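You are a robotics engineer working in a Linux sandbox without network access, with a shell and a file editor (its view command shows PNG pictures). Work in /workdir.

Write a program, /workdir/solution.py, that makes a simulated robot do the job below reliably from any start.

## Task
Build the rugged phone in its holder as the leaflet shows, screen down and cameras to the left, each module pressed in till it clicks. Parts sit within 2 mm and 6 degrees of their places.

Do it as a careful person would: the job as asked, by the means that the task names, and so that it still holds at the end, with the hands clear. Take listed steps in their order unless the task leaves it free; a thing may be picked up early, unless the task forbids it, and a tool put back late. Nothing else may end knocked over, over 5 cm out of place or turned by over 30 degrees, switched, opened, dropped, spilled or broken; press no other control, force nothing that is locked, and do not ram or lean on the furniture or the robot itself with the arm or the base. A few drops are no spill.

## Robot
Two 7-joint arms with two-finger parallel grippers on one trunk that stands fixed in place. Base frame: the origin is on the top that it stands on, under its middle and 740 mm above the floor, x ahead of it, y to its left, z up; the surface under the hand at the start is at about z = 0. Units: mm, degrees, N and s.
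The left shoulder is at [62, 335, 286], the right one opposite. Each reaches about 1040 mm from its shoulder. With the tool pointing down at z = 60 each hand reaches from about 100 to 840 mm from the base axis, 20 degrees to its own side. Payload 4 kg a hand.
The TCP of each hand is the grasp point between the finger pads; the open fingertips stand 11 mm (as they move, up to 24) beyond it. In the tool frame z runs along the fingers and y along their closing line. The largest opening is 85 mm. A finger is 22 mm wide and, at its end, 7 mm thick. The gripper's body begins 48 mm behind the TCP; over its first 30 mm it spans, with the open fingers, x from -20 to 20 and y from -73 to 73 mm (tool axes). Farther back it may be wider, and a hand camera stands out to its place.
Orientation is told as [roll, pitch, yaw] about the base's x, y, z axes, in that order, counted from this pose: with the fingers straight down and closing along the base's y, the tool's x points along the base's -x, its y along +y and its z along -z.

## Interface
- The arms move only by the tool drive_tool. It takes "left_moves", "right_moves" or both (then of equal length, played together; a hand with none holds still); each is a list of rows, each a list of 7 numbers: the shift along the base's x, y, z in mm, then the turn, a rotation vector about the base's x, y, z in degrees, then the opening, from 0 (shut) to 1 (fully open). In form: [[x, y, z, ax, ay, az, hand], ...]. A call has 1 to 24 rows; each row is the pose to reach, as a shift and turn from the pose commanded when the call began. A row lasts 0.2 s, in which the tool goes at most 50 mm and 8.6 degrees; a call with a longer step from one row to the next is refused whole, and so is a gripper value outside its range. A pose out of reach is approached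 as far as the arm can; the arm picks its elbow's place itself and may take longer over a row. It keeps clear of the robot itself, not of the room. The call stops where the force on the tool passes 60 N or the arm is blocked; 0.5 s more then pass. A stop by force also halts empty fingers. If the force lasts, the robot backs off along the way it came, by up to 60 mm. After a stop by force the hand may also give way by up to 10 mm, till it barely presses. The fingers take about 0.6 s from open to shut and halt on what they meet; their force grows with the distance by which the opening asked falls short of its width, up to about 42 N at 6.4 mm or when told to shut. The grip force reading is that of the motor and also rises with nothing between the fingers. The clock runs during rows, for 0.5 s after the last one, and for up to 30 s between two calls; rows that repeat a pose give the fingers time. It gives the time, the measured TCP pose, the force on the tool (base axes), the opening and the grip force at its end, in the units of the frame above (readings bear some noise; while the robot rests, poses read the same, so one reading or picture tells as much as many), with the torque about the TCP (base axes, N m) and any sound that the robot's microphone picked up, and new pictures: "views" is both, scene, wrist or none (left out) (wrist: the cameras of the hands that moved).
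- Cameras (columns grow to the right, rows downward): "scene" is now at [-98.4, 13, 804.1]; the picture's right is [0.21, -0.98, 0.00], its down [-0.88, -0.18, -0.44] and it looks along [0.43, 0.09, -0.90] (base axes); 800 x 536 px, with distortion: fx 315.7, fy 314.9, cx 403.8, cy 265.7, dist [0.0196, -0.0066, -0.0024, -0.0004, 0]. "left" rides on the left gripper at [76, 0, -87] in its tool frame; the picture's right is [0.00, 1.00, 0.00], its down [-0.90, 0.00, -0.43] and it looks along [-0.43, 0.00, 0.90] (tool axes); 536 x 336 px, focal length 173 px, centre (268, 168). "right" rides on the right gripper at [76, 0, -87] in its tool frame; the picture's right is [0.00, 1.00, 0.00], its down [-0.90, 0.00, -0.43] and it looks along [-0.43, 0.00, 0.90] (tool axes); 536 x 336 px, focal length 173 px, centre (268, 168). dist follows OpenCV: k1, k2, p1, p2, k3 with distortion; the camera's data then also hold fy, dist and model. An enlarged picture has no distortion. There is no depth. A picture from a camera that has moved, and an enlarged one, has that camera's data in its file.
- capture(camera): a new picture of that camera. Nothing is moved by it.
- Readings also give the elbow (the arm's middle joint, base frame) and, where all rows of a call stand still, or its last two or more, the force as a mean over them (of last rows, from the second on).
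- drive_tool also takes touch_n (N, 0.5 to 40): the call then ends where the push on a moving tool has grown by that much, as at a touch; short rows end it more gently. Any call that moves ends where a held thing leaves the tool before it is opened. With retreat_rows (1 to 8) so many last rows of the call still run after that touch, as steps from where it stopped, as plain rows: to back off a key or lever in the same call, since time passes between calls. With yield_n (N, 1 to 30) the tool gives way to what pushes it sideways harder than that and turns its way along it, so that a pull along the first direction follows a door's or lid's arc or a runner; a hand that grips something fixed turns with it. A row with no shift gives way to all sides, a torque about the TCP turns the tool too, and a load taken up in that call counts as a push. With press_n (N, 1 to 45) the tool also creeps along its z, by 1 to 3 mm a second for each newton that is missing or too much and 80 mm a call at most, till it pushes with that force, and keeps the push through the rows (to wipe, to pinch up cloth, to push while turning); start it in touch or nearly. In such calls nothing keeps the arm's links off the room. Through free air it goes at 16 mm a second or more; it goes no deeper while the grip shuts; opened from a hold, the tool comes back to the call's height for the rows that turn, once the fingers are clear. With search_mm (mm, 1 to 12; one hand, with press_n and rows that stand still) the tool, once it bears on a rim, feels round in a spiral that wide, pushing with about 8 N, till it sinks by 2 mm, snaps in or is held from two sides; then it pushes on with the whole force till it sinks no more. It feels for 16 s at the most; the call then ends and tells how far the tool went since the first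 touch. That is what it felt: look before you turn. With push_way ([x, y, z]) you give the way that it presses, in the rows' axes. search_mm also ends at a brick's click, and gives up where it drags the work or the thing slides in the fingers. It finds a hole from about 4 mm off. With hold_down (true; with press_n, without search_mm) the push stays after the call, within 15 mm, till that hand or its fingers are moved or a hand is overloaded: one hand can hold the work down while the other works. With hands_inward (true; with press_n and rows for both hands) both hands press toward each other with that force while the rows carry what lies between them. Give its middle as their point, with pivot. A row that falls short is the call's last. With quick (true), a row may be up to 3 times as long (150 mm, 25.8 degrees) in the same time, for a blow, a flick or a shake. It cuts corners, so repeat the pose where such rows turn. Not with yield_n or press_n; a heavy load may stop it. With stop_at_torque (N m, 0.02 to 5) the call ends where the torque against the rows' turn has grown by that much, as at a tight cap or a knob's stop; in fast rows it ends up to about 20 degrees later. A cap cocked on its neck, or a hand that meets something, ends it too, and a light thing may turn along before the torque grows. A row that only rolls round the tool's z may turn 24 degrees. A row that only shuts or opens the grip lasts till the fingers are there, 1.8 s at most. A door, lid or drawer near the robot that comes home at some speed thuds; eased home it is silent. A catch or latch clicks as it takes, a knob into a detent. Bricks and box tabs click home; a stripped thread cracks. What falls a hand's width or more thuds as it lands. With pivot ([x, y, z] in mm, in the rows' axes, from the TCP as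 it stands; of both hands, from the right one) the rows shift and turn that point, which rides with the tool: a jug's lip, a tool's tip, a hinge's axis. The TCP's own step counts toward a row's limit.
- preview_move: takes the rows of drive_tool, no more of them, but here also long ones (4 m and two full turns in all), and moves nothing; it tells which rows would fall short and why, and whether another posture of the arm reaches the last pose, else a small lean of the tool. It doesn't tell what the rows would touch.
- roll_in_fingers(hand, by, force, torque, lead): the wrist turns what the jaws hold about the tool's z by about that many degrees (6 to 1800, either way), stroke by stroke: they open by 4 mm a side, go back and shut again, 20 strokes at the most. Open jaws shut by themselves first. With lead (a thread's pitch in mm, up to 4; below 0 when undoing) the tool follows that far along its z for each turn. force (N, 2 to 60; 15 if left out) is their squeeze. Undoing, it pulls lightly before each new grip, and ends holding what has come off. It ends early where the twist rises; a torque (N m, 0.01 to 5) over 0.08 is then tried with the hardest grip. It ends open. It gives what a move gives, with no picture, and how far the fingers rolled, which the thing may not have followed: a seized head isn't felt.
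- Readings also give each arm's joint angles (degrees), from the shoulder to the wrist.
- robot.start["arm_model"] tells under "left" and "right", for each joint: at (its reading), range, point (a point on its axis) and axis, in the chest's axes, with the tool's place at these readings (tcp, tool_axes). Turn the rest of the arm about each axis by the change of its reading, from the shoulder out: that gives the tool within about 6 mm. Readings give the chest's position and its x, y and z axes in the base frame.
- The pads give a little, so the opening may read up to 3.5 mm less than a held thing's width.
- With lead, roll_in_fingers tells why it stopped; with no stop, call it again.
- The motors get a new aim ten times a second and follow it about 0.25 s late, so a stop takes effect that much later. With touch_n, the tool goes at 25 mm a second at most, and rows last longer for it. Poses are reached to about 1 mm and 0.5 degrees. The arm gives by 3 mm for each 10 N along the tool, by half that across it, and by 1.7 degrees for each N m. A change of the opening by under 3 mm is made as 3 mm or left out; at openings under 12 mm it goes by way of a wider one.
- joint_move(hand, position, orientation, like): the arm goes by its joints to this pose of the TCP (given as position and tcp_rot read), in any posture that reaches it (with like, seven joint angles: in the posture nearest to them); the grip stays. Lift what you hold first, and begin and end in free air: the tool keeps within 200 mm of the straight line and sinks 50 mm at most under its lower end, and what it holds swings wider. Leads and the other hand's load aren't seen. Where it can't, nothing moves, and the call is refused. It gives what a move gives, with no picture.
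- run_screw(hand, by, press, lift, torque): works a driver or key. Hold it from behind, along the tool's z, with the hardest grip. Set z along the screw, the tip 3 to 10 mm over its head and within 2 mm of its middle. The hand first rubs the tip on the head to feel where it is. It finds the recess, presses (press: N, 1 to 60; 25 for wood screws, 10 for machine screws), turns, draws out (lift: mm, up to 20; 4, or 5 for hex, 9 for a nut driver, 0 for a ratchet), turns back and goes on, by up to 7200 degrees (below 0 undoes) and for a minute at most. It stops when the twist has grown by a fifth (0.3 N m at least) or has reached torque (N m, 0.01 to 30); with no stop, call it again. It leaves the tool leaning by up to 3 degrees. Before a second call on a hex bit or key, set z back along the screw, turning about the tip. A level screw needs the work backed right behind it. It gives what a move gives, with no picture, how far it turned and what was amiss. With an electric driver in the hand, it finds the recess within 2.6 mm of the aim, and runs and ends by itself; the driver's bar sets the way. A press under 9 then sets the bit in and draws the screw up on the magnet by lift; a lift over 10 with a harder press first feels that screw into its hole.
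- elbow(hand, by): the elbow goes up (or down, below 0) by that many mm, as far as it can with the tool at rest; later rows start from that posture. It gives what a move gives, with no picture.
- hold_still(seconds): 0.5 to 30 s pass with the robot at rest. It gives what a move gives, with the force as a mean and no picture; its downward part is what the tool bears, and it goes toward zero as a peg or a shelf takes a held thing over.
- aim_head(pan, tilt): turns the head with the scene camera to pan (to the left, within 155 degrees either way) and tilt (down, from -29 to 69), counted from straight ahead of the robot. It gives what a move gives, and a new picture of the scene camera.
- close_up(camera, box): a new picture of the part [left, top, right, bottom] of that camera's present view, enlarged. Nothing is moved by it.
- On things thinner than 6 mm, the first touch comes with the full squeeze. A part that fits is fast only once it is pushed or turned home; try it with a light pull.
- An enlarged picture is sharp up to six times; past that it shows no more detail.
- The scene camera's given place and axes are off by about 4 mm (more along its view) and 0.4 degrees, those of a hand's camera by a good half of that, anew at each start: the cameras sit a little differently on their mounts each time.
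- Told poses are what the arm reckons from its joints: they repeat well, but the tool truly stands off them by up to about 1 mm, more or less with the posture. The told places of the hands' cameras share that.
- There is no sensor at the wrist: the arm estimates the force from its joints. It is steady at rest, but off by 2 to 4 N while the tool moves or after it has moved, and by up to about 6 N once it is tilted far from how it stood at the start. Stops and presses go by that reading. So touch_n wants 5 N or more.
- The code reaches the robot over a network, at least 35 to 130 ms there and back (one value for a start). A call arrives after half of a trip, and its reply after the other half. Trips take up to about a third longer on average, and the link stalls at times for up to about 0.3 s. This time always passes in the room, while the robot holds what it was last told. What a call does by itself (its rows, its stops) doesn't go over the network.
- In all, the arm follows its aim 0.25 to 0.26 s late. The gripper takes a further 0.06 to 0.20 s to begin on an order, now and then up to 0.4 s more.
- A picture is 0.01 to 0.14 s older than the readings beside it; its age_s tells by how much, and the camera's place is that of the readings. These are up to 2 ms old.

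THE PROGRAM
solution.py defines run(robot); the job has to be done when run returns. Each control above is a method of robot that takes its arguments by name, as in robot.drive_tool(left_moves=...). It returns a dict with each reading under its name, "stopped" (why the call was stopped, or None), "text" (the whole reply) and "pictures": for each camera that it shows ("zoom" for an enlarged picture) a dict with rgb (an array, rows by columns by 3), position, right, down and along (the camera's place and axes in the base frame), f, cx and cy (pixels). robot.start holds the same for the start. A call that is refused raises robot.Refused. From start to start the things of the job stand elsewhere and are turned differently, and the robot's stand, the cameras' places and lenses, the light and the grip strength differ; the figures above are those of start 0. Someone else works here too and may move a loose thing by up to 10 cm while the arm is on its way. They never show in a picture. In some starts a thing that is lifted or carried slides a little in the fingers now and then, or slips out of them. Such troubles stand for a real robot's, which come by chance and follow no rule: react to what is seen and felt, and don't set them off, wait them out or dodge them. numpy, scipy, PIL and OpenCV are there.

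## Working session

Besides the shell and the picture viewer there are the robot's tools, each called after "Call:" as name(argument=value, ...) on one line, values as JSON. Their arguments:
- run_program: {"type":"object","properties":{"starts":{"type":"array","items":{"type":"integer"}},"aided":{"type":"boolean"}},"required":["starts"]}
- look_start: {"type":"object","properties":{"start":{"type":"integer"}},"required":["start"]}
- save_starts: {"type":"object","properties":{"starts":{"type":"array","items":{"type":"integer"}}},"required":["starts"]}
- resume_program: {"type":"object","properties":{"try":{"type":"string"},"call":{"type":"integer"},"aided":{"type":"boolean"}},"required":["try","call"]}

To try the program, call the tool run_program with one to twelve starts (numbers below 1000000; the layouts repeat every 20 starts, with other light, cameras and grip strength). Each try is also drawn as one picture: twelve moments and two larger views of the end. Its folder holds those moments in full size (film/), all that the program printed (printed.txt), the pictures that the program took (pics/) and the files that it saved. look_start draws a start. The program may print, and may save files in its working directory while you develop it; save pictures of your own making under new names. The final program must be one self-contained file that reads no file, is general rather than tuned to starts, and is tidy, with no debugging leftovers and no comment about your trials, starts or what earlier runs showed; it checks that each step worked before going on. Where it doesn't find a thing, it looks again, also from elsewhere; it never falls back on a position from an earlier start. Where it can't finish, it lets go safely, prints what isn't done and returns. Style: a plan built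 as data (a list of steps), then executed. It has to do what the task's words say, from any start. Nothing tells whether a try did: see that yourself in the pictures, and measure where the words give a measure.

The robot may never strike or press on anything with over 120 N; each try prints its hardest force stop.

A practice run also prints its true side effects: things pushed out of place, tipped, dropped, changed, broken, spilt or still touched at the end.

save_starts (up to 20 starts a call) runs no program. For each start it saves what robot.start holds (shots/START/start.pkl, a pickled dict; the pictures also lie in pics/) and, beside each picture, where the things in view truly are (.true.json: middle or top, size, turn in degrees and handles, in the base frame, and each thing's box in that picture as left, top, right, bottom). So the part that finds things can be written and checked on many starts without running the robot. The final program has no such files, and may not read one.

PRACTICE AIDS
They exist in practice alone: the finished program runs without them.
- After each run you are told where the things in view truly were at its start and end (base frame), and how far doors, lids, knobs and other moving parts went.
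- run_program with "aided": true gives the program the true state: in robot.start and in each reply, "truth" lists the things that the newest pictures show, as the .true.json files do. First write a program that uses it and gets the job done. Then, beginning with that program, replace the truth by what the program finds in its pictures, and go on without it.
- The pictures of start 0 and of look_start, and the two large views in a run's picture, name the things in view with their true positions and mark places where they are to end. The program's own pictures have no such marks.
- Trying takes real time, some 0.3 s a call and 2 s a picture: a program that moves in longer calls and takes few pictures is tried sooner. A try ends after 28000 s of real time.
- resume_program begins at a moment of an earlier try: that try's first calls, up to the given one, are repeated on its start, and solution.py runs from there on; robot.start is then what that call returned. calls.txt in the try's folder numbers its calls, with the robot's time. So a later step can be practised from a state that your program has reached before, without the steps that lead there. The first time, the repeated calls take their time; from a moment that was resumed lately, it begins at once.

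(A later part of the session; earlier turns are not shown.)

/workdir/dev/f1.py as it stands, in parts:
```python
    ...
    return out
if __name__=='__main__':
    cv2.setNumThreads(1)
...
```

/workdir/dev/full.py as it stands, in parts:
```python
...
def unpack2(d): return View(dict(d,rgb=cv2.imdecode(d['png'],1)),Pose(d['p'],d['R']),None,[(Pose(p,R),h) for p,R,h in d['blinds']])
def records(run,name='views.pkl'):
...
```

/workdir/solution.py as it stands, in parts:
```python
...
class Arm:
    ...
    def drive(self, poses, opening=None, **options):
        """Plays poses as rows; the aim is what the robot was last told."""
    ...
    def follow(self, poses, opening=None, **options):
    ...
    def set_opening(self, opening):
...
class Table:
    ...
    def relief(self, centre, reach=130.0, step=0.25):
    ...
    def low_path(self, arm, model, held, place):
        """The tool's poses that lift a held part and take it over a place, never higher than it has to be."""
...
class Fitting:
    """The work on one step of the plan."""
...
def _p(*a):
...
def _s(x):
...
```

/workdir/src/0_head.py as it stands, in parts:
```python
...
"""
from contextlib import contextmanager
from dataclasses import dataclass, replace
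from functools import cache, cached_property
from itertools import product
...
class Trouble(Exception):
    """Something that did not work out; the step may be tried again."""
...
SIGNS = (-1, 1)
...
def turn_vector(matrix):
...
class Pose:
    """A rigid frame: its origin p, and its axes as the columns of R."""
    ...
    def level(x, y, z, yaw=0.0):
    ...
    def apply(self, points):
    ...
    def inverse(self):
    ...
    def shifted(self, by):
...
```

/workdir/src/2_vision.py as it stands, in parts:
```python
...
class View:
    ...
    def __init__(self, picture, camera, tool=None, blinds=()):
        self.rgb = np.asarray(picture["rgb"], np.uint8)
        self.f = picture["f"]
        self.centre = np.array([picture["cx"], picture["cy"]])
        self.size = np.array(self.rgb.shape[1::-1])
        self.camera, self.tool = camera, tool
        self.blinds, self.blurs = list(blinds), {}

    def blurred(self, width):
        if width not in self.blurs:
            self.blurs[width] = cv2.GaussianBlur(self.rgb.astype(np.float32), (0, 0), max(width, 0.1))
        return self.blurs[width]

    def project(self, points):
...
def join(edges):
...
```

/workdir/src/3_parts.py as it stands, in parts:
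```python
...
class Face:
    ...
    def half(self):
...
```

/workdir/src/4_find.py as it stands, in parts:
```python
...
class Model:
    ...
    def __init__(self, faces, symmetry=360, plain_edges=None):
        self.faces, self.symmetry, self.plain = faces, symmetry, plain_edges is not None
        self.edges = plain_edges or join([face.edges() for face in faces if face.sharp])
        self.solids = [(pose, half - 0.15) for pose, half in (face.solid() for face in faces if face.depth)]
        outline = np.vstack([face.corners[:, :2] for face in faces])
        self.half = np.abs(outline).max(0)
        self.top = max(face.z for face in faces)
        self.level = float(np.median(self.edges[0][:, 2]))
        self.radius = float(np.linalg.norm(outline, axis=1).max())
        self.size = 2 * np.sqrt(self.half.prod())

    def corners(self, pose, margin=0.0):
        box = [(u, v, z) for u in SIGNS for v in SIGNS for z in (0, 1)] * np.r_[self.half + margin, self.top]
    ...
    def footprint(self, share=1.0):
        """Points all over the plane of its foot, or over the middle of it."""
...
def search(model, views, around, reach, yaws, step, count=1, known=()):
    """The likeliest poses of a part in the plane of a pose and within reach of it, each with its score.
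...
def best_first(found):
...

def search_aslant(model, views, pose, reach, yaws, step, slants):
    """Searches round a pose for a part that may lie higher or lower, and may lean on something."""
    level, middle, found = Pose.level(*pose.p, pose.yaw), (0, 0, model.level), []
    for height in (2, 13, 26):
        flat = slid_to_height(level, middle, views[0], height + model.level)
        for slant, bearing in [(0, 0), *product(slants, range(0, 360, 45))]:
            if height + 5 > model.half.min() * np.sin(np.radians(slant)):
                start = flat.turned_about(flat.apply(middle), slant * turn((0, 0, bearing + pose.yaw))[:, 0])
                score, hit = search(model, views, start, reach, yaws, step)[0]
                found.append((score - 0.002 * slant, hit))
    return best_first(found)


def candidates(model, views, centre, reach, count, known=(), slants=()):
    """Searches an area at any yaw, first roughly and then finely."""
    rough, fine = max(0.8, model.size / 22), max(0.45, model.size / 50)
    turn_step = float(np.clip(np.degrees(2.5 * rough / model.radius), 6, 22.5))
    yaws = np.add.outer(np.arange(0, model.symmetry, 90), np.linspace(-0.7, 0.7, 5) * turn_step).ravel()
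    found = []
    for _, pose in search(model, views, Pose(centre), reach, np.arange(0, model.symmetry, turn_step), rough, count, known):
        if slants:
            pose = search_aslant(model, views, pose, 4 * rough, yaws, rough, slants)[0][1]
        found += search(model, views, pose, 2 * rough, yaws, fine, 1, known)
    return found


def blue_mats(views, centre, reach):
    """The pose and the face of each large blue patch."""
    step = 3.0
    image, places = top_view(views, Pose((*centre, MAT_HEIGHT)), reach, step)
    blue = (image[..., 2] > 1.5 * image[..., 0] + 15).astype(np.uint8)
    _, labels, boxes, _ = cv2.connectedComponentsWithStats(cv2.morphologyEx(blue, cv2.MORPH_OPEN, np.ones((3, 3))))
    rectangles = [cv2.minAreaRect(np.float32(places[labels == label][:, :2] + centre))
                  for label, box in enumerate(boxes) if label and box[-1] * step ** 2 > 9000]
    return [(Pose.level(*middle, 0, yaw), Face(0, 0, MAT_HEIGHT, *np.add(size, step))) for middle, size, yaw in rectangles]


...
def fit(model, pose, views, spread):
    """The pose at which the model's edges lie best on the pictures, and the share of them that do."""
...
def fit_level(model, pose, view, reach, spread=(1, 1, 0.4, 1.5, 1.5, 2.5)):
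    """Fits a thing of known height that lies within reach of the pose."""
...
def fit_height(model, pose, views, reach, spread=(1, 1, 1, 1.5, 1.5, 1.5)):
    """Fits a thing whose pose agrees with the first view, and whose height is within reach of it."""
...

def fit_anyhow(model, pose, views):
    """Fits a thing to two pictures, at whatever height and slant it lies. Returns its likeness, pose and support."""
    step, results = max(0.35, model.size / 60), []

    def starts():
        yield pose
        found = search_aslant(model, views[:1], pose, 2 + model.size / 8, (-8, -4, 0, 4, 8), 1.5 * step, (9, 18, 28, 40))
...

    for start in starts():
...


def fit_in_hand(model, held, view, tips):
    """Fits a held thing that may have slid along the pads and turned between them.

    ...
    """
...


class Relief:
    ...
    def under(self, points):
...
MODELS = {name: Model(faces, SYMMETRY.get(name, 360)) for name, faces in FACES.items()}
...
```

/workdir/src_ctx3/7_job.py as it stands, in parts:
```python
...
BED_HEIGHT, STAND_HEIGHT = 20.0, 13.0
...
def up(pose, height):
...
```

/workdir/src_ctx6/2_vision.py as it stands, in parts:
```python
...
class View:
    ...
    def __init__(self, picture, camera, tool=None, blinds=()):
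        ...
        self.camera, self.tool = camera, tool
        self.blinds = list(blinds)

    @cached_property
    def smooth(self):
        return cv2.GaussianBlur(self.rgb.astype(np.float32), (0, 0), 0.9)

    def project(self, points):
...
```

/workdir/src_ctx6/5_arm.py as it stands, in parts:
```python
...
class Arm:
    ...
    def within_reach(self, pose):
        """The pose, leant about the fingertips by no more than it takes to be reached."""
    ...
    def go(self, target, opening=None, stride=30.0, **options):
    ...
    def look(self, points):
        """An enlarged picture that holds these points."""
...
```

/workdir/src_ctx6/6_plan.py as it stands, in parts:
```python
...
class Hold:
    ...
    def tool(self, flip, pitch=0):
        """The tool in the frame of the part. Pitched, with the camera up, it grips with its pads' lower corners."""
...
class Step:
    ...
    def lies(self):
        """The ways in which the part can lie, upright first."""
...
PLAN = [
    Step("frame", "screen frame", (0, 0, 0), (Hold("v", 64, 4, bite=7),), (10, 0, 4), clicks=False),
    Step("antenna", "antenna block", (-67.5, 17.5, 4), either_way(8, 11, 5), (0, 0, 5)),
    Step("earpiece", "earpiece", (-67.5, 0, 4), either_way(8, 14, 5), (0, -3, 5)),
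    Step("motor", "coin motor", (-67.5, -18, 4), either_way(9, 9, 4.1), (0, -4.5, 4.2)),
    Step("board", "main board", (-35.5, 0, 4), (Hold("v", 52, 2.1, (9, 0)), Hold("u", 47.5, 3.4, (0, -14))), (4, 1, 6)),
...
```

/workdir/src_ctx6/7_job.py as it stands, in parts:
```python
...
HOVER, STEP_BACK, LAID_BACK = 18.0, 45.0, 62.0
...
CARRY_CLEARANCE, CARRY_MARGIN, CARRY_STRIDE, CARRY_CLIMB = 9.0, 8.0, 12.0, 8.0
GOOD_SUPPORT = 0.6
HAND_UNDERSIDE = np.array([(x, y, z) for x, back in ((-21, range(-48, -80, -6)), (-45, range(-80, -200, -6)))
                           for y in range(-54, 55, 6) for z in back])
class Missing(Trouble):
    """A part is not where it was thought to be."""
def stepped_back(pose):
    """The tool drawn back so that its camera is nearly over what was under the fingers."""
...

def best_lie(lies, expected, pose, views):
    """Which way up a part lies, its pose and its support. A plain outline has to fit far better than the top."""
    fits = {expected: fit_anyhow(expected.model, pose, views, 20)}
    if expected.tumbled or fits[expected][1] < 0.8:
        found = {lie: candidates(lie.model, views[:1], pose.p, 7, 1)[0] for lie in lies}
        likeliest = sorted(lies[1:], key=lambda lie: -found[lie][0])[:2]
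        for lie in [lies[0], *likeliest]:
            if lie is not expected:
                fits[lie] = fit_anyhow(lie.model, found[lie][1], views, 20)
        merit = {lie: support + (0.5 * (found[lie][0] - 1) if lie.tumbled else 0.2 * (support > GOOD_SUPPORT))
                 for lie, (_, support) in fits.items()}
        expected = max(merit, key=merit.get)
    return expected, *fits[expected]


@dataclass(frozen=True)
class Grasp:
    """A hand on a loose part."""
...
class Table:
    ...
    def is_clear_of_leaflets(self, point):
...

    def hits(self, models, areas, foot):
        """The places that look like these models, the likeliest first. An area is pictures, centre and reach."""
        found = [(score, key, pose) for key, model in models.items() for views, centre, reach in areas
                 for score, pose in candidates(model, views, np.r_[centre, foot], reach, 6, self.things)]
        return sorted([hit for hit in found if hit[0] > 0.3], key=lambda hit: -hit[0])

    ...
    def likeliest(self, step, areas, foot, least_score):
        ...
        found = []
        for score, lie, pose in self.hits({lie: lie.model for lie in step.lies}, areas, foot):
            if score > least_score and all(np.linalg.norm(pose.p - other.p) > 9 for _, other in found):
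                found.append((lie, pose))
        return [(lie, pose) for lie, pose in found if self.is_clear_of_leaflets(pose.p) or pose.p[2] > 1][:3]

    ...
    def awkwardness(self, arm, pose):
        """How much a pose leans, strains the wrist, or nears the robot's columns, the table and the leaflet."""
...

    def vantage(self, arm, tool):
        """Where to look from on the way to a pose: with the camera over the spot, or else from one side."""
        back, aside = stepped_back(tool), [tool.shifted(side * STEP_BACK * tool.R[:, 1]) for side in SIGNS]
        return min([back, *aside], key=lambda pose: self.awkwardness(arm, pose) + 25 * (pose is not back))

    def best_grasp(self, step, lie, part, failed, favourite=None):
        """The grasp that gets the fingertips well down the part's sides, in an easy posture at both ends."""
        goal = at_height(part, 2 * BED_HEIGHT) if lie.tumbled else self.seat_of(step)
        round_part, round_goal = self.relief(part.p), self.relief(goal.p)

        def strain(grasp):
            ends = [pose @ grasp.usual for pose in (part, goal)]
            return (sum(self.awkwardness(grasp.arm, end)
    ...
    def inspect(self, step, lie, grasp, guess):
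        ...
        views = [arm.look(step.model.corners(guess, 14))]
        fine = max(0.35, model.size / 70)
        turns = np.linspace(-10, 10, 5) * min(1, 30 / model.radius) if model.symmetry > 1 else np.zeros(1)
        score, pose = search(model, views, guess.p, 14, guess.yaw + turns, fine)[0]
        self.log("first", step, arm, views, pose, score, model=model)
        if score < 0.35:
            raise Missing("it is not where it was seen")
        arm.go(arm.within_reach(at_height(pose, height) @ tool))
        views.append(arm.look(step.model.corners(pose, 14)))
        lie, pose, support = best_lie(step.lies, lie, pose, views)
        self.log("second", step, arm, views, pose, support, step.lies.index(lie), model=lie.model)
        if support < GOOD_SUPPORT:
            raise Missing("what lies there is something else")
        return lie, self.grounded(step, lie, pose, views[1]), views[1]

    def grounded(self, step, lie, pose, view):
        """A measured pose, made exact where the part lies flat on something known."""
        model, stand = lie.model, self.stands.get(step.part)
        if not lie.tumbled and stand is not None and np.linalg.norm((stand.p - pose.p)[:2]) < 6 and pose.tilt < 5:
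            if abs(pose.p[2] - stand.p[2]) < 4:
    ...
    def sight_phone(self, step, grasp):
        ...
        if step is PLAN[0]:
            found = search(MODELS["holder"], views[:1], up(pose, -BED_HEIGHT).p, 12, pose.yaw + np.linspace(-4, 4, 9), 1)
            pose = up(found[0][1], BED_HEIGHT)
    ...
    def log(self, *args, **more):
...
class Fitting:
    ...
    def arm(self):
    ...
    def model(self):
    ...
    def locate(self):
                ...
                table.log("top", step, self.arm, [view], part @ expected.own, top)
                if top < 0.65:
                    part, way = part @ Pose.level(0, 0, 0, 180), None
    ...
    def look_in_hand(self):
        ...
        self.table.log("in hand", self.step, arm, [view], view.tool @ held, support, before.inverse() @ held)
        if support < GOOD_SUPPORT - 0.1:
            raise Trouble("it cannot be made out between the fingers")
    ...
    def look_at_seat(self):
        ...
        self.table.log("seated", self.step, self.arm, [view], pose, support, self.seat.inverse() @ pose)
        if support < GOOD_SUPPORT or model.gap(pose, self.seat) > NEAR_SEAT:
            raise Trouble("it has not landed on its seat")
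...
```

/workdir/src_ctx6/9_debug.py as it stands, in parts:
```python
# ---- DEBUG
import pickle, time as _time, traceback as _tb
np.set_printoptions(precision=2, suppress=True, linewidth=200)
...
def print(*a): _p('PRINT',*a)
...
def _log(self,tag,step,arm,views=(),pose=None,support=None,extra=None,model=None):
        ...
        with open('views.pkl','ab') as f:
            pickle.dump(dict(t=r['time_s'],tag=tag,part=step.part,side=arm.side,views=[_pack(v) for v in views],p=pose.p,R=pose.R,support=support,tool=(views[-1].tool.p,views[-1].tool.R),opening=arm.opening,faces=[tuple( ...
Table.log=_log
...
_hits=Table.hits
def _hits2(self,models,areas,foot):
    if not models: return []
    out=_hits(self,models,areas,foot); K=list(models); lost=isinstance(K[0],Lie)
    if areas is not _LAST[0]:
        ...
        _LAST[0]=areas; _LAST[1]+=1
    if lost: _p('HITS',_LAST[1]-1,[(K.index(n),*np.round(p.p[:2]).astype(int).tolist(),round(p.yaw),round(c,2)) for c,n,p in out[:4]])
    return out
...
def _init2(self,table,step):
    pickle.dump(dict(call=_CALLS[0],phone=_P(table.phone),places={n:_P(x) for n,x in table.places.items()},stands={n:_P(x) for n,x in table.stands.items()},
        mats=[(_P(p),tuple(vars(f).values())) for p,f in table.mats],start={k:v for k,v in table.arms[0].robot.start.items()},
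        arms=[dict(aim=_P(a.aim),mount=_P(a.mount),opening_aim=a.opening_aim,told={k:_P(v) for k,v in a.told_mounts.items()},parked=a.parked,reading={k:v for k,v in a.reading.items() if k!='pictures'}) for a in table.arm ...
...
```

```bash
cd /workdir/dev; time python f1.py 022 023
```

```text
022_start0 cover sc 0.56 sup 0.88 (0.88) z -0.2 (-0.2) tilt 0.1 (0.1) gap 0.0 4.2s
022_start1 motor sc 0.96 sup 0.70 (0.67) z 13.0 (13.2) tilt 4.3 (2.7) gap 0.4 2.1s
022_start1 speaker sc 0.91 sup 0.58 (0.58) z 13.2 (13.2) tilt 0.6 (0.7) gap 0.0 4.7s
022_start1 card sc 0.86 sup 0.66 (0.65) z 12.9 (12.9) tilt 2.4 (2.4) gap 0.0 3.3s
022_start1 cover sc 0.58 sup 0.94 (0.95) z 0.5 (0.5) tilt 0.0 (0.0) gap 0.0 4.1s
022_start3 cover sc 0.55 sup 0.94 (0.94) z 0.7 (0.6) tilt 0.4 (0.4) gap 0.0 4.2s
022_start9 charge sc 0.59 sup 0.84 (0.83) z 12.9 (12.9) tilt 0.8 (1.0) gap 0.0 4.7s
022_start9 charge sc 0.58 sup 0.92 (0.93) z 12.5 (12.5) tilt 0.2 (0.2) gap 0.0 4.5s
022_start9 cell sc 0.59 sup 0.92 (0.92) z 14.2 (14.2) tilt 1.1 (1.0) gap 0.0 3.5s
022_start9 cover sc 0.57 sup 0.89 (0.89) z 0.8 (0.7) tilt 0.2 (0.2) gap 0.0 4.2s
023_start22 cover sc 0.52 sup 0.85 (0.85) z -0.0 (-0.0) tilt 0.8 (0.7) gap 0.0 4.1s
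023_start24 motor sc 0.74 sup 0.28 (0.34) z 13.7 (13.6) tilt 4.6 (12.6) gap 1.8 2.2s
023_start24 motor sc 0.76 sup 0.35 (0.38) z 17.7 (13.4) tilt 0.6 (14.5) gap 2.6 2.2s
023_start24 motor sc 0.78 sup 0.34 (0.36) z 17.7 (13.8) tilt 2.4 (13.8) gap 2.3 2.2s
023_start24 cover sc 0.55 sup 0.88 (0.88) z 0.8 (0.8) tilt 0.5 (0.5) gap 0.0 4.2s
023_start25 charge sc 0.79 sup 0.82 (0.86) z 12.7 (13.7) tilt 4.7 (3.2) gap 0.3 4.6s
023_start25 shield sc 0.87 sup 0.63 (0.64) z 10.4 (10.4) tilt 1.0 (0.9) gap 0.0 3.2s
023_start25 cover sc 0.51 sup 0.94 (0.94) z -0.3 (0.3) tilt 0.0 (0.2) gap 0.7 4.3s
023_start25 reader sc 0.97 sup 0.70 (0.74) z 13.5 (13.2) tilt 0.1 (6.5) gap 1.1 2.5s
023_start26 cover sc 0.58 sup 0.92 (0.92) z 0.7 (0.0) tilt 0.1 (0.0) gap 0.7 4.1s
023_start26 grip sc 0.92 sup 1.00 (0.58) z 13.8 (23.6) tilt 31.9 (21.5) gap 5.9 5.5s
023_start26 grip sc 0.61 sup 0.50 (0.55) z 13.2 (20.5) tilt 5.1 (21.2) gap 5.4 5.6s
023_start26 grip sc 0.67 sup 0.56 (0.49) z 14.3 (21.6) tilt 14.0 (20.4) gap 5.1 5.5s
023_start26 grip sc 0.92 sup 1.00 (0.53) z 14.0 (30.2) tilt 32.0 (28.0) gap 7.6 5.2s
023_start26 grip sc 0.69 sup 0.71 (0.47) z 17.6 (25.2) tilt 19.6 (25.7) gap 7.1 5.7s
023_start26 grip sc 0.61 sup 0.54 (0.47) z 15.2 (20.4) tilt 8.7 (18.0) gap 4.9 5.7s
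023_start26 grip sc 0.93 sup 1.00 (0.70) z 14.6 (13.2) tilt 32.1 (20.8) gap 2.6 5.6s
023_start28 small sc 0.88 sup 0.66 (0.65) z 13.7 (13.7) tilt 0.8 (0.6) gap 0.0 2.4s
023_start28 cover sc 0.55 sup 0.85 (0.85) z -0.2 (-0.2) tilt 0.2 (0.2) gap 0.0 4.1s
023_start30 coil sc 0.78 sup 0.96 (0.96) z 4.4 (4.4) tilt 18.3 (18.3) gap 0.0 4.3s
023_start30 cover sc 0.52 sup 0.86 (0.86) z 0.5 (0.5) tilt 0.4 (0.4) gap 0.0 4.1s
023_start30 reader sc 0.62 sup 0.21 (0.33) z 31.8 (-2.8) tilt 5.4 (21.3) gap 5.2 2.5s
023_start30 reader sc 0.66 sup 0.30 (0.28) z 30.7 (19.3) tilt 2.9 (6.8) gap 1.2 2.6s
023_start30 reader sc 0.76 sup 0.33 (0.32) z 33.2 (33.2) tilt 5.6 (4.7) gap 0.6 2.6s
023_start30 reader sc 0.43 sup 0.48 (0.48) z 5.4 (5.4) tilt 0.7 (0.5) gap 0.6 2.5s
023_start30 reader sc 0.68 sup 0.36 (0.33) z 26.3 (32.0) tilt 14.2 (2.9) gap 1.3 2.6s
023_start30 reader sc 0.63 sup 0.22 (0.28) z 31.4 (19.0) tilt 5.9 (18.7) gap 0.8 2.6s
023_start31 cover sc 0.56 sup 0.91 (0.91) z 0.9 (0.9) tilt 0.6 (0.5) gap 0.0 4.1s
023_start31 window sc 0.90 sup 0.98 (0.98) z 4.8 (4.8) tilt 10.3 (10.3) gap 0.0 5.4s
023_start32 cover sc 0.55 sup 0.92 (0.92) z 0.3 (0.3) tilt 0.1 (0.0) gap 0.0 4.3s
023_start33 cover sc 0.56 sup 0.86 (0.86) z 0.8 (0.8) tilt 0.6 (0.6) gap 0.0 4.2s
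023_start34 speaker sc 0.70 sup 0.76 (0.63) z 5.1 (0.7) tilt 3.1 (4.2) gap 3.1 4.7s
023_start34 shield sc 0.62 sup 0.28 (0.24) z 25.9 (20.8) tilt 11.3 (11.5) gap 3.2 3.1s
023_start34 shield sc 0.66 sup 0.18 (0.20) z 4.2 (4.3) tilt 3.8 (4.1) gap 3.3 3.1s
023_start34 shield sc 0.53 sup 0.31 (0.33) z 20.8 (17.4) tilt 9.7 (10.9) gap 1.9 3.1s
023_start34 shield sc 0.49 sup 0.05 (0.25) z -3.5 (-6.7) tilt 8.5 (29.8) gap 7.4 2.9s
023_start34 shield sc 0.43 sup 0.05 (0.15) z -2.4 (-3.9) tilt 0.6 (13.4) gap 1.0 3.0s
023_start34 shield sc 0.54 sup 0.36 (0.35) z 21.7 (21.4) tilt 9.9 (8.1) gap 2.7 3.2s
023_start34 shield sc 0.55 sup 0.33 (0.30) z 21.6 (19.2) tilt 20.2 (10.5) gap 1.0 3.2s
023_start34 shield sc 0.36 sup 0.04 (0.10) z 0.2 (22.8) tilt 2.2 (4.7) gap 31.2 2.9s
023_start37 cover sc 0.59 sup 0.90 (0.91) z 0.9 (0.9) tilt 0.0 (0.0) gap 0.0 4.1s
frame 16 score [0.69 0.77 0.78] sup [0.95 0.97 0.98] t 0.6
antenna 15 score [0.76 0.78 0.81] sup [0.68 0.83 0.92] t 0.2
earpiece 16 score [0.88 0.91 0.93] sup [0.82 0.84 0.96] t 0.1
motor 18 score [0.74 0.88 0.96] sup [0.28 0.53 0.93] t 0.8
board 15 score [0.75 0.76 0.78] sup [0.71 0.78 0.83] t 0.6
speaker 18 score [0.7  0.89 0.92] sup [0.58 0.81 0.91] t 0.8
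charge 16 score [0.58 0.73 0.75] sup [0.68 0.78 0.86] t 3.4
card 17 score [0.85 0.9  0.93] sup [0.66 0.88 0.96] t 0.3
shield 24 score [0.36 0.53 0.93] sup [0.04 0.23 0.8 ] t 1.5
small 14 score [0.65 0.8  0.87] sup [0.66 0.78 0.95] t 0.6
medium 15 score [0.64 0.81 0.86] sup [0.7  0.77 0.88] t 0.8
large 15 score [0.8  0.87 0.88] sup [0.74 0.76 0.88] t 0.5
cell 14 score [0.59 0.64 0.66] sup [0.8  0.82 0.88] t 3.5
ribbon 14 score [0.84 0.84 0.86] sup [0.94 0.96 0.97] t 0.1
link 14 score [0.84 0.85 0.86] sup [0.82 0.97 1.  ] t 0.1
coil 22 score [0.73 0.81 0.87] sup [0.67 0.81 0.91] t 0.7
cover 14 score [0.51 0.52 0.56] sup [0.85 0.86 0.9 ] t 4.2
grip 21 score [0.61 0.69 0.93] sup [0.5  0.71 0.97] t 1.9
reader 20 score [0.43 0.65 0.94] sup [0.21 0.33 0.85] t 1.2
window 15 score [0.89 0.9  0.92] sup [0.87 0.96 0.98] t 0.4
real	3m33.615s
user	6m10.713s
sys	0m1.274s
```

```bash
cd /workdir/dev; cat > f2.py <<'E'
from full import *
import os
rows=[]
for d in sorted(glob.glob('/workdir/runs/02[238]_*')):
    run=os.path.basename(d)
    for r in records(run):
        if r['tag'] in('seated','in hand','phone'):
            m=MODELS[r['part']]; V=[unpack2(v) for v in r['views']]; P=Pose(r['p'],r['R'])
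            sc=0 if r['tag']=='phone' else search(m,V,P,0,(0,),max(0.35,m.size/60))[0][0]
            rows.append((run,r['tag'],r['part'],sc,r['support']))
for st in PLAN:
    print('%-9s'%st.part,end='')
    for tag in ('phone','in hand','seated'):
        a=np.array([r[3:] for r in rows if r[1]==tag and r[2]==st.part])
        print('|',tag,'sup',np.percentile(a[:,1],[0,10,50]),'' if tag=='phone' else np.percentile(a[:,0],[0,10,50]),end='')
    print()
print([(r[0],r[1],r[2],round(r[3],2),round(r[4],2)) for r in rows if r[4]<0.66])
E
python f2.py
```

```text
frame    | phone sup [0.89 0.91 1.  ] | in hand sup [0.96 0.97 0.98] [0.73 0.73 0.77]| seated sup [0.95 0.97 0.98] [0.76 0.77 0.79]
antenna  | phone sup [0.93 0.97 0.98] | in hand sup [0.68 0.88 0.93] [0.24 0.26 0.29]| seated sup [0.75 0.78 0.88] [0.52 0.56 0.61]
earpiece | phone sup [0.85 0.95 0.97] | in hand sup [0.74 0.9  0.91] [0.48 0.79 0.81]| seated sup [0.81 0.83 0.93] [0.63 0.81 0.9 ]
motor    | phone sup [0.88 0.91 0.95] | in hand sup [0.85 0.9  0.95] [0.74 0.78 0.82]| seated sup [0.96 0.98 1.  ] [0.91 0.92 0.92]
board    | phone sup [0.85 0.85 0.88] | in hand sup [0.7  0.72 0.77] [0.67 0.69 0.71]| seated sup [0.76 0.77 0.81] [0.71 0.73 0.74]
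speaker  | phone sup [0.77 0.79 0.81] | in hand sup [0.78 0.89 0.94] [0.86 0.86 0.87]| seated sup [0.79 0.86 0.9 ] [0.88 0.89 0.9 ]
charge   | phone sup [0.77 0.79 0.83] | in hand sup [0.8  0.88 0.95] [0.4  0.53 0.56]| seated sup [0.8  0.86 0.9 ] [0.57 0.66 0.67]
card     | phone sup [0.74 0.76 0.85] | in hand sup [0.87 0.91 0.95] [0.43 0.45 0.48]| seated sup [0.91 0.93 0.99] [0.77 0.8  0.87]
shield   | phone sup [0.75 0.75 0.79] | in hand sup [0.87 0.91 0.98] [0.78 0.8  0.83]| seated sup [0.38 0.88 0.91] [0.5  0.92 0.93]
small    | phone sup [0.69 0.74 0.77] | in hand sup [0.72 0.74 0.81] [0.59 0.61 0.63]| seated sup [0.81 0.81 0.88] [0.67 0.75 0.83]
medium   | phone sup [0.76 0.79 0.81] | in hand sup [0.74 0.78 0.89] [0.62 0.67 0.71]| seated sup [0.9  0.91 0.96] [0.64 0.74 0.81]
large    | phone sup [0.76 0.79 0.83] | in hand sup [0.74 0.76 0.85] [0.24 0.27 0.72]| seated sup [0.9  0.95 0.97] [0.77 0.82 0.83]
cell     | phone sup [0.72 0.74 0.79] | in hand sup [0.68 0.71 0.77] [0.43 0.47 0.49]| seated sup [0.6  0.64 0.8 ] [0.62 0.64 0.65]
ribbon   | phone sup [0.72 0.76 0.79] | in hand sup [0.87 0.93 0.97] [0.65 0.66 0.68]| seated sup [0.94 0.97 0.99] [0.75 0.76 0.79]
link     | phone sup [0.66 0.72 0.79] | in hand sup [0.9  0.95 1.  ] [0.47 0.53 0.58]| seated sup [0.93 0.94 1.  ] [0.7  0.73 0.75]
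coil     | phone sup [0.7  0.74 0.76] | in hand sup [0.84 0.85 0.88] [0.8  0.81 0.82]| seated sup [0.86 0.9  0.95] [0.85 0.86 0.88]
cover    | phone sup [0.7  0.72 0.77] | in hand sup [0.82 0.83 0.87] [0.47 0.49 0.53]| seated sup [0.84 0.86 0.89] [0.55 0.55 0.59]
grip     | phone sup [0.71 0.84 0.88] | in hand sup [0.94 0.95 0.99] [0.77 0.79 0.8 ]| seated sup [0.84 0.91 0.99] [0.9  0.91 0.92]
reader   | phone sup [0.87 0.88 0.91] | in hand sup [0.91 0.93 0.97] [0.82 0.84 0.86]| seated sup [0.93 0.99 1.  ] [0.91 0.92 0.94]
window   | phone sup [0.78 0.81 0.87] | in hand sup [0.87 0.91 0.96] [0.69 0.74 0.8 ]| seated sup [0.88 0.94 0.97] [0.76 0.87 0.89]
[('022_start9', 'seated', 'shield', 0.5, np.float64(0.38)), ('023_start24', 'seated', 'cell', 0.66, np.float64(0.6)), ('023_start28', 'seated', 'cell', 0.67, np.float64(0.66)), ('028_start27', 'seated', 'cell', 0.66, np.float64(0.63))]
```

```bash
cd /workdir; python - <<'E'
p='src/2_vision.py'; s=open(p).read()
s=s.replace('''        self.blinds, self.blurs = list(blinds), {}

    def blurred(self, width):
        if width not in self.blurs:
            self.blurs[width] = cv2.GaussianBlur(self.rgb.astype(np.float32), (0, 0), max(width, 0.1))
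        return self.blurs[width]
''','''        self.blinds = list(blinds)

    @lru_cache(maxsize=24)
    def blurred(self, width):
        return cv2.GaussianBlur(self.rgb.astype(np.float32), (0, 0), max(width, 0.1))
''')
open(p,'w').write(s)
p='src/0_head.py'; s=open(p).read()
s=s.replace("from functools import cache, cached_property","from functools import cached_property, lru_cache")
open(p,'w').write(s)
p='src/4_find.py'; s=open(p).read()
s=s.replace("    @cache\n","    @lru_cache(maxsize=512)\n")
old=s[s.index('def fit_anyhow('):s.index('def fit_in_hand(')]
new='''def merit_of(model, pose, views, support):
    """How well a fitted pose agrees with the pictures, by its edges and by its looks (1 at best)."""
    scores = [search(model, [view], pose, 0, (0,), 0.8 * model.grain)[0][0] for view in views]
    return (support + np.mean(scores)) / 2 - 0.001 * pose.tilt


def fit_anyhow(model, pose, views):
    """Fits a thing to two pictures, at whatever height and slant it lies. Returns the merit and the pose."""
    def starts():
        yield pose
        found = search_aslant(model, views[:1], pose, 4 + model.size / 8, (-8, -4, 0, 4, 8), (9, 18, 28, 40))
        yield from (start for _, start in found[:10])

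    results = []
    for start in starts():
        found, _ = fit_level(model, start, views[0], 2.1, (1.5, 1.5, 2, 3, 3, 3))
        found, _ = fit_height(model, found, views, 20, (1, 1, 1, 3, 3, 2))
        found, support = fit(model, found, views, (1, 1, 1, 3, 3, 2))
        results.append((merit_of(model, found, views, support), found))
        if support > 0.8 and found.tilt < 3:
            break
    return best_first(results)[0]


'''
s=s.replace(old,new)
s=s.replace("        self.size = 2 * np.sqrt(self.half.prod())\n","        self.size = 2 * np.sqrt(self.half.prod())\n        self.grain = max(0.45, self.size / 50)\n")
s=s.replace("def search_aslant(model, views, pose, reach, yaws, step, slants):","def search_aslant(model, views, pose, reach, yaws, slants=(28,)):")
s=s.replace("score, hit = search(model, views, start, reach, yaws, step)[0]","score, hit = search(model, views, start, reach, yaws, 1.3 * model.grain)[0]")
old=s[s.index('def candidates('):s.index('def blue_mats(')]
new='''def candidates(model, views, centre, reach, count, known=(), may_lean=False):
    """Searches an area at any yaw, first roughly and then finely."""
    rough = max(0.8, model.size / 22)
    turn_step = float(np.clip(np.degrees(2.5 * rough / model.radius), 6, 22.5))
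    yaws = np.add.outer(np.arange(0, model.symmetry, 90), np.linspace(-0.7, 0.7, 5) * turn_step).ravel()
    found = []
    for _, pose in search(model, views, Pose(centre), reach, np.arange(0, model.symmetry, turn_step), rough, count, known):
        if may_lean and not model.plain:
            pose = search_aslant(model, views, pose, 4 * rough, yaws)[0][1]
        found += search(model, views, pose, 2 * rough, yaws, model.grain, 1, known)
    return found


'''
s=s.replace(old,new)
open(p,'w').write(s)

p='src/7_job.py'; s=open(p).read()
old=s[s.index('def best_lie('):s.index('@dataclass(frozen=True)\nclass Grasp')]
new='''def best_lie(lies, expected, pose, views):
    """Which way up a part lies, with the merit and the pose: upright if its top shows clearly, else as fits best."""
    fits = {expected: fit_anyhow(expected.model, pose, views)}
    if expected.tumbled or fits[expected][0] < CLEAR:
        found = {lie: candidates(lie.model, views[:1], pose.p, 7, 1)[0] for lie in lies if lie is not expected}
        for lie in sorted(found, key=lambda lie: lie.tumbled - found[lie][0])[:3]:
            fits[lie] = fit_anyhow(lie.model, found[lie][1], views)
    lie = max(fits, key=lambda lie: fits[lie][0] + (not lie.tumbled and fits[lie][0] >= CLEAR))
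    return lie, *fits[lie]


'''
s=s.replace(old,new)
s=s.replace("GOOD_SUPPORT = 0.6\n","CLEAR, LIKELY, DOUBTFUL = 0.66, 0.6, 0.52     # how well a fit agrees with the pictures\n")
s=s.replace('''    def hits(self, models, areas, foot):''','''    def hits(self, models, areas, foot, may_lean=False):''')
s=s.replace('''reach, 6, self.things)]
        return sorted([hit for hit in found if hit[0] > 0.3], key=lambda hit: -hit[0])''','''reach, 6, self.things, may_lean)]
        return best_first(hit for hit in found if hit[0] > 0.3)''')
s=s.replace("self.hits({lie: lie.model for lie in step.lies}, areas, foot):","self.hits({lie: lie.model for lie in step.lies}, areas, foot, may_lean=True):")
s=s.replace("if self.is_clear_of_leaflets(pose.p) or pose.p[2] > 1][:3]","if self.is_clear_of_leaflets(pose.p) or foot > 1][:3]")
old=s[s.index('    def vantage('):s.index('    def best_grasp(')]
new='''    def vantage(self, arm, tool):
        """Where to look from on the way to a pose: from another angle, best with the camera over the spot."""
        back, aside = stepped_back(tool), [tool.shifted(side * STEP_BACK * tool.R[:, 1]) for side in SIGNS]

        def cost(pose):
            first, second = ((arm.within_reach(end) @ arm.mount).p - tool.p for end in (pose, tool))
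            angle = np.degrees(np.arccos(first @ second / np.linalg.norm(first) / np.linalg.norm(second)))
            return self.awkwardness(arm, pose) + 25 * (pose is not back) + 25 * max(0, 13 - angle)

        return min([back, *aside], key=cost)

'''
s=s.replace(old,new)
old=s[s.index('        fine = max(0.35, model.size / 70)'):s.index('    def grounded(')]
new='''        turns = np.linspace(-10, 10, 5) * min(1, 30 / model.radius)
        found = search(model, views, guess, 14, turns, model.grain)
        if found[0][0] < 0.7:
            found += search_aslant(model, views, guess, 14, turns)
        score, pose = best_first(found)[0]
        self.log("first", step, arm, views, pose, score, model=model)
        if score < 0.35:
            raise Missing("it is not where it was seen")
        arm.go(arm.within_reach(Pose.level(*pose.p[:2], height, pose.yaw) @ tool))
        views.append(arm.look(step.model.corners(pose, 14)))
        lie, merit, pose = best_lie(step.lies, lie, pose, views)
        self.log("second", step, arm, views, pose, merit, step.lies.index(lie), model=lie.model)
        if merit < LIKELY:
            raise Missing("what lies there is something else")
        return lie, self.grounded(step, lie, pose, views[1]), views[1]

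'''
s=s.replace(old,new)
s=s.replace('''up(pose, -BED_HEIGHT).p, 12, pose.yaw + np.linspace(-4, 4, 9), 1)''','''up(pose, -BED_HEIGHT), 12, np.linspace(-4, 4, 9), 1)''')
s=s.replace('''        if support < GOOD_SUPPORT:
            raise Trouble("the phone''','''        if support < DOUBTFUL:
            raise Trouble("the phone''')
s=s.replace("if support < GOOD_SUPPORT - 0.1:","if support < DOUBTFUL:")
s=s.replace("if support < GOOD_SUPPORT or model.gap","if merit_of(model, pose, [view], support) < DOUBTFUL or model.gap")
s=s.replace("if top < 0.65:","if top < CLEAR:")
open(p,'w').write(s)
p='src/9_debug.py'; s=open(p).read()
s=s.replace("def _hits2(self,models,areas,foot):","def _hits2(self,models,areas,foot,**k):").replace("out=_hits(self,models,areas,foot);","out=_hits(self,models,areas,foot,**k);")
s=s.replace("(K.index(n),*np.round(p.p[:2]).astype(int).tolist(),round(p.yaw),round(c,2))","(K.index(n),*np.round(p.p).astype(int).tolist(),round(p.yaw),round(p.tilt),round(c,2))")
s=s.replace("[tuple(vars(x).values()) for x in (model or step.model).faces]","[_astuple(x) for x in (model or step.model).faces]").replace("tuple(vars(f).values())","_astuple(f)").replace("import pickle, time","from dataclasses import astuple as _astuple\nimport pickle, time")
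open(p,'w').write(s)
E
grep -n GOOD_SUPPORT src/*; ./mk.sh; cat > dev/f3.py <<'E'
from full import *
import os
from multiprocessing import Pool
def one(a):
    run,part=a
    R=records(run); out=[]; st=[s for s in PLAN if s.part==part][0]
    for k,r in enumerate(R):
        if r['tag']=='second' and R[k-1]['tag']=='first' and r['part']==part:
            m=MODELS[r['part']]; V=[unpack2(v) for v in r['views']]; g=Pose(R[k-1]['p'],R[k-1]['R']); old=Pose(r['p'],r['R'])
            t=time.time(); g=Pose.level(*g.p,g.yaw)
            turns = np.linspace(-10, 10, 5) * min(1, 30 / m.radius)
            found = search(m, V[:1], g, 14, turns, m.grain)
            if found[0][0] < 0.7: found += search_aslant(m, V[:1], g, 14, turns)
            sc,g=best_first(found)[0]
            try: lie,me,P=best_lie(st.lies,st.lies[0],g,V)
            except Trouble as e: out.append(f'{run} {part} {e}'); continue
            out.append(f'{run} {part} first {sc:.2f} t{g.tilt:.0f} lie {st.lies.index(lie)} merit {me:.2f} p {P.p} y{P.yaw:.0f} t{P.tilt:.1f}  {time.time()-t:.1f}s')
    return out
if __name__=='__main__':
    cv2.setNumThreads(1)
    with Pool(2) as p: print('\n'.join(sum(p.map(one,[a.split(':') for a in sys.argv[1:]]),[])))
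E
cd dev; python f3.py 023_start26:grip 023_start30:reader 023_start34:shield 028_start30:board 023_start24:motor 023_start34:speaker 023_start25:coil 028_start27:cover 028_start27:cell
```

```text
023_start26 grip first 0.95 t0 lie 0 merit 0.95 p [ 413.36 -337.31   13.54] y-85 t0.6  0.1s
023_start26 grip first 0.79 t28 lie 0 merit 0.93 p [ 370.6  -119.87   13.8 ] y-82 t31.9  5.6s
023_start26 grip first 0.78 t28 lie 0 merit 0.92 p [ 370.76 -120.2    13.37] y-82 t31.8  6.0s
023_start26 grip first 0.74 t28 lie 0 merit 0.93 p [ 370.75 -120.1    13.96] y-82 t31.9  6.7s
023_start26 grip first 0.79 t28 lie 0 merit 0.93 p [ 370.57 -119.98   13.99] y-82 t32.0  7.5s
023_start26 grip first 0.80 t28 lie 0 merit 0.93 p [ 370.76 -119.58   15.04] y-82 t32.2  7.5s
023_start26 grip first 0.76 t28 lie 0 merit 0.93 p [ 370.83 -119.68   14.68] y-82 t32.2  7.8s
023_start26 grip first 0.81 t28 lie 0 merit 0.93 p [ 370.73 -119.71   14.6 ] y-82 t32.1  7.4s
023_start30 reader first 0.93 t0 lie 0 merit 0.93 p [337.88 182.73  13.83] y-100 t0.3  0.1s
023_start30 reader first 0.73 t0 lie 1 merit 0.49 p [373.14  26.03  -3.37] y0 t3.6  8.0s
023_start30 reader first 0.75 t0 lie 1 merit 0.48 p [355.21  30.78  31.98] y8 t7.6  8.7s
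023_start30 reader first 0.81 t0 lie 1 merit 0.55 p [356.44  29.95  27.77] y8 t10.2  8.6s
023_start30 reader it is out of sight
023_start30 reader first 0.81 t0 lie 1 merit 0.57 p [356.68  29.3   26.31] y8 t11.4  6.6s
023_start30 reader it is out of sight
023_start34 shield first 0.95 t0 lie 0 merit 0.83 p [315.29 354.34  12.91] y-122 t0.2  2.5s
023_start34 shield first 0.72 t0 lie 2 merit 0.58 p [370.08 273.64  41.58] y94 t8.9  9.5s
023_start34 shield first 0.72 t0 lie 3 merit 0.58 p [372.08 273.53  43.46] y94 t10.1  11.4s
023_start34 shield it is out of sight
023_start34 shield first 0.48 t0 lie 0 merit 0.45 p [ 558.65 -165.22    1.9 ] y-87 t35.7  13.0s
023_start34 shield first 0.55 t0 lie 1 merit 0.32 p [ 515.99 -130.11   42.46] y88 t8.3  12.2s
023_start34 shield first 0.72 t28 lie 3 merit 0.70 p [339.37 226.63  24.57] y-0 t1.9  12.1s
023_start34 shield first 0.67 t28 lie 3 merit 0.59 p [378.8  265.32  17.99] y90 t20.0  11.4s
023_start34 shield first 0.56 t0 lie 2 merit 0.49 p [ 596.35 -178.75    9.03] y70 t10.5  9.3s
028_start30 board first 0.77 t0 lie 0 merit 0.79 p [ 365.24 -260.45   12.96] y-84 t0.2  0.1s
028_start30 board first 0.62 t28 lie 0 merit 0.74 p [ 372.01 -123.16   12.49] y-95 t31.3  4.2s
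028_start30 board first 0.61 t28 lie 0 merit 0.74 p [ 372.2  -123.35   12.12] y-95 t31.1  4.6s
023_start24 motor first 0.75 t0 lie 1 merit 0.59 p [ 240.85 -301.44   16.13] y-16 t0.6  7.0s
023_start24 motor first 0.91 t0 lie 1 merit 0.60 p [ 254.39 -309.69   13.18] y1 t14.1  7.5s
023_start24 motor first 0.90 t0 lie 1 merit 0.62 p [ 254.65 -306.49   13.63] y-1 t15.8  7.4s
023_start24 motor first 0.96 t0 lie 0 merit 0.87 p [274.59 300.87  13.55] y-82 t1.8  2.2s
023_start34 speaker first 0.86 t0 lie 0 merit 0.87 p [182.35 372.11  12.79] y-119 t0.2  0.1s
023_start34 speaker first 0.89 t0 lie 0 merit 0.85 p [190.48 340.06   5.95] y-116 t0.7  3.6s
023_start34 speaker first 0.88 t0 lie 0 merit 0.73 p [208.64 283.34   0.72] y-112 t4.3  4.8s
023_start25 coil first 0.89 t0 lie 0 merit 0.90 p [ 230.39 -340.39   12.21] y-76 t0.8  0.2s
023_start25 coil first 0.91 t0 lie 0 merit 0.90 p [ 343.89 -286.61    4.04] y-80 t0.9  0.2s
023_start25 coil first 0.93 t0 lie 0 merit 0.92 p [ 344.14 -286.41    4.62] y-81 t0.3  0.1s
023_start25 coil first 0.75 t0 lie 0 merit 0.88 p [ 344.2  -286.25    5.01] y-81 t0.4  0.1s
023_start25 coil first 0.74 t0 lie 0 merit 0.87 p [ 344.65 -286.24    5.73] y-81 t0.3  0.1s
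023_start25 coil first 0.62 t0 lie 0 merit 0.82 p [ 344.88 -286.71    6.29] y-81 t1.2  1.3s
028_start27 cover first 0.51 t0 lie 0 merit 0.69 p [483.54 124.46   0.7 ] y-95 t0.1  0.9s
028_start27 cell first 0.55 t0 lie 0 merit 0.72 p [149.67 -37.87  12.66] y-79 t0.4  0.8s
```

```bash
cd /workdir; python - <<'E'
p='src/4_find.py'; s=open(p).read()
old=s[s.index('    results = []\n    for start in starts():'):s.index('def fit_in_hand(')]
new='''    results = [(0.0, pose)]
    for start in starts():
        with suppress(Trouble):
            found, _ = fit_level(model, start, views[0], 2.1, (1.5, 1.5, 2, 3, 3, 3))
            found, _ = fit_height(model, found, views, 20, (1, 1, 1, 3, 3, 2))
            found, support = fit(model, found, views, (1, 1, 1, 3, 3, 2))
            results.append((merit_of(model, found, views, support), found))
            if support > 0.8 and found.tilt < 3:
                break
    return best_first(results)[0]


'''
s=s.replace(old,new); open(p,'w').write(s)
p='src/0_head.py'; s=open(p).read()
s=s.replace("from contextlib import contextmanager","from contextlib import contextmanager, suppress"); open(p,'w').write(s)
E
cat > exp/drop.py <<'E'

# ---- experiment: let parts fall on the way
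_rng=[None]; _dropped=set(); DROP_P=0.5; DROP_ONLY=None
_carry=Fitting.carry_over
def _carry2(self,place):
    arm=self.arm
    if _rng[0] is None: _rng[0]=np.random.default_rng(int(abs(arm.robot.start['left_position'][0]*1000+arm.robot.start['right_position'][1]*77))+SEED)
    rng=_rng[0]
    if self.step.part in _dropped or self.lie.tumbled: return _carry(self,place)
    _dropped.add(self.step.part)
    if rng.random()>DROP_P or (DROP_ONLY and self.step.part not in DROP_ONLY): return _carry(self,place)
    poses=self.table.low_path(arm,self.model,self.held,place)
    rel=self.table.relief((poses[0].p+poses[-1].p)/2,500.0,2.0)
    w=np.array([1+3*(np.ptp(rel.under((p@self.held).apply(self.model.footprint(1.3))))>3) for p in poses],float); w[:2]=0
    k=int(rng.choice(len(poses),p=w/w.sum())); aim=arm.opening_aim
    first=max(0,k-8)
    if first: arm.follow(poses[:first])
    rows=poses[first:k+3]; rows+=[rows[-1]]*2
    R=[[*map(float,p.p-arm.aim.p),*map(float,turn_vector(p.R@arm.aim.R.T)),(aim+(7 if first+i>=k-1 else 0))/85] for i,p in enumerate(rows)]
    arm.reading=arm.robot.drive_tool(**{arm.side+'_moves':R}); arm.aim=rows[-1] if not arm.reading['stopped'] else arm.pose
    _p('DROP',self.step.part,k,len(poses),_s(poses[k]@self.held),'phone uv',np.round(self.table.phone.inverse().apply((poses[k]@self.held).p)))
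    arm.drive([up(arm.aim,6)]*3); arm.set_opening(aim)
    raise Trouble('dropped on purpose')
Fitting.carry_over=_carry2
SEED=0
E
./mk.sh; cat exp/drop.py >> solution.py; cat dev/sum.py
```

```text
"""sum.py RUNPREFIX: anomalies per run"""
import sys,glob,re
for d in sorted(sum([glob.glob(f'/workdir/runs/{a}*') for a in sys.argv[1:]],[])):
    L=open(d+'/log.txt').read().split('\n'); parts=[l.split()[1] for l in L if l.startswith('== ')]
    snaps=sum('snap' in l for l in L)
    print('##',d.split('/')[-1],len(parts),'parts',snaps,'snaps',[l for l in L if l.startswith('END')] or 'NO END')
    seen={}
    for l in L:
        if l.startswith('== '): seen={}
        show=l.startswith(('PRINT','STOPPED','HEARD','REFUSED','HITS','DROP'))
        m=re.search(r'\[(\S+) (\S+) (\S+) \| (\S+) (\S+) (\S+)\]',l); s=re.search(r's=(\S+)',l)
        if m and (' in hand ' in l or ' seated ' in l):
            v=[abs(float(x)) for x in m.groups()]
            show|=max(v[:2])>(1.5 if ' in hand ' in l else 1.1) or max(v[3:])>3.5
        if s and float(s.group(1))<0.62 and ' first ' not in l: show=True
        if l.startswith('survey') and ' 2 20 {' not in l: l=l[:l.index('{')]; show=True
        if 'left the tool' in l:
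            if l.startswith('PRINT'): continue
            l='SLIP '+l.split()[1]+' '+l[l.index('['):l.index(']')+1].replace("'",'')+l[l.rindex('[array'):]
        l=l.split(' Not fitted')[0].replace("'",'').replace('array','')
        key=re.sub(r'[-\d.]+','',l)[:60]; seen[key]=seen.get(key,0)+1
        if show and seen[key]<=3: print('  ',l[:150])
```

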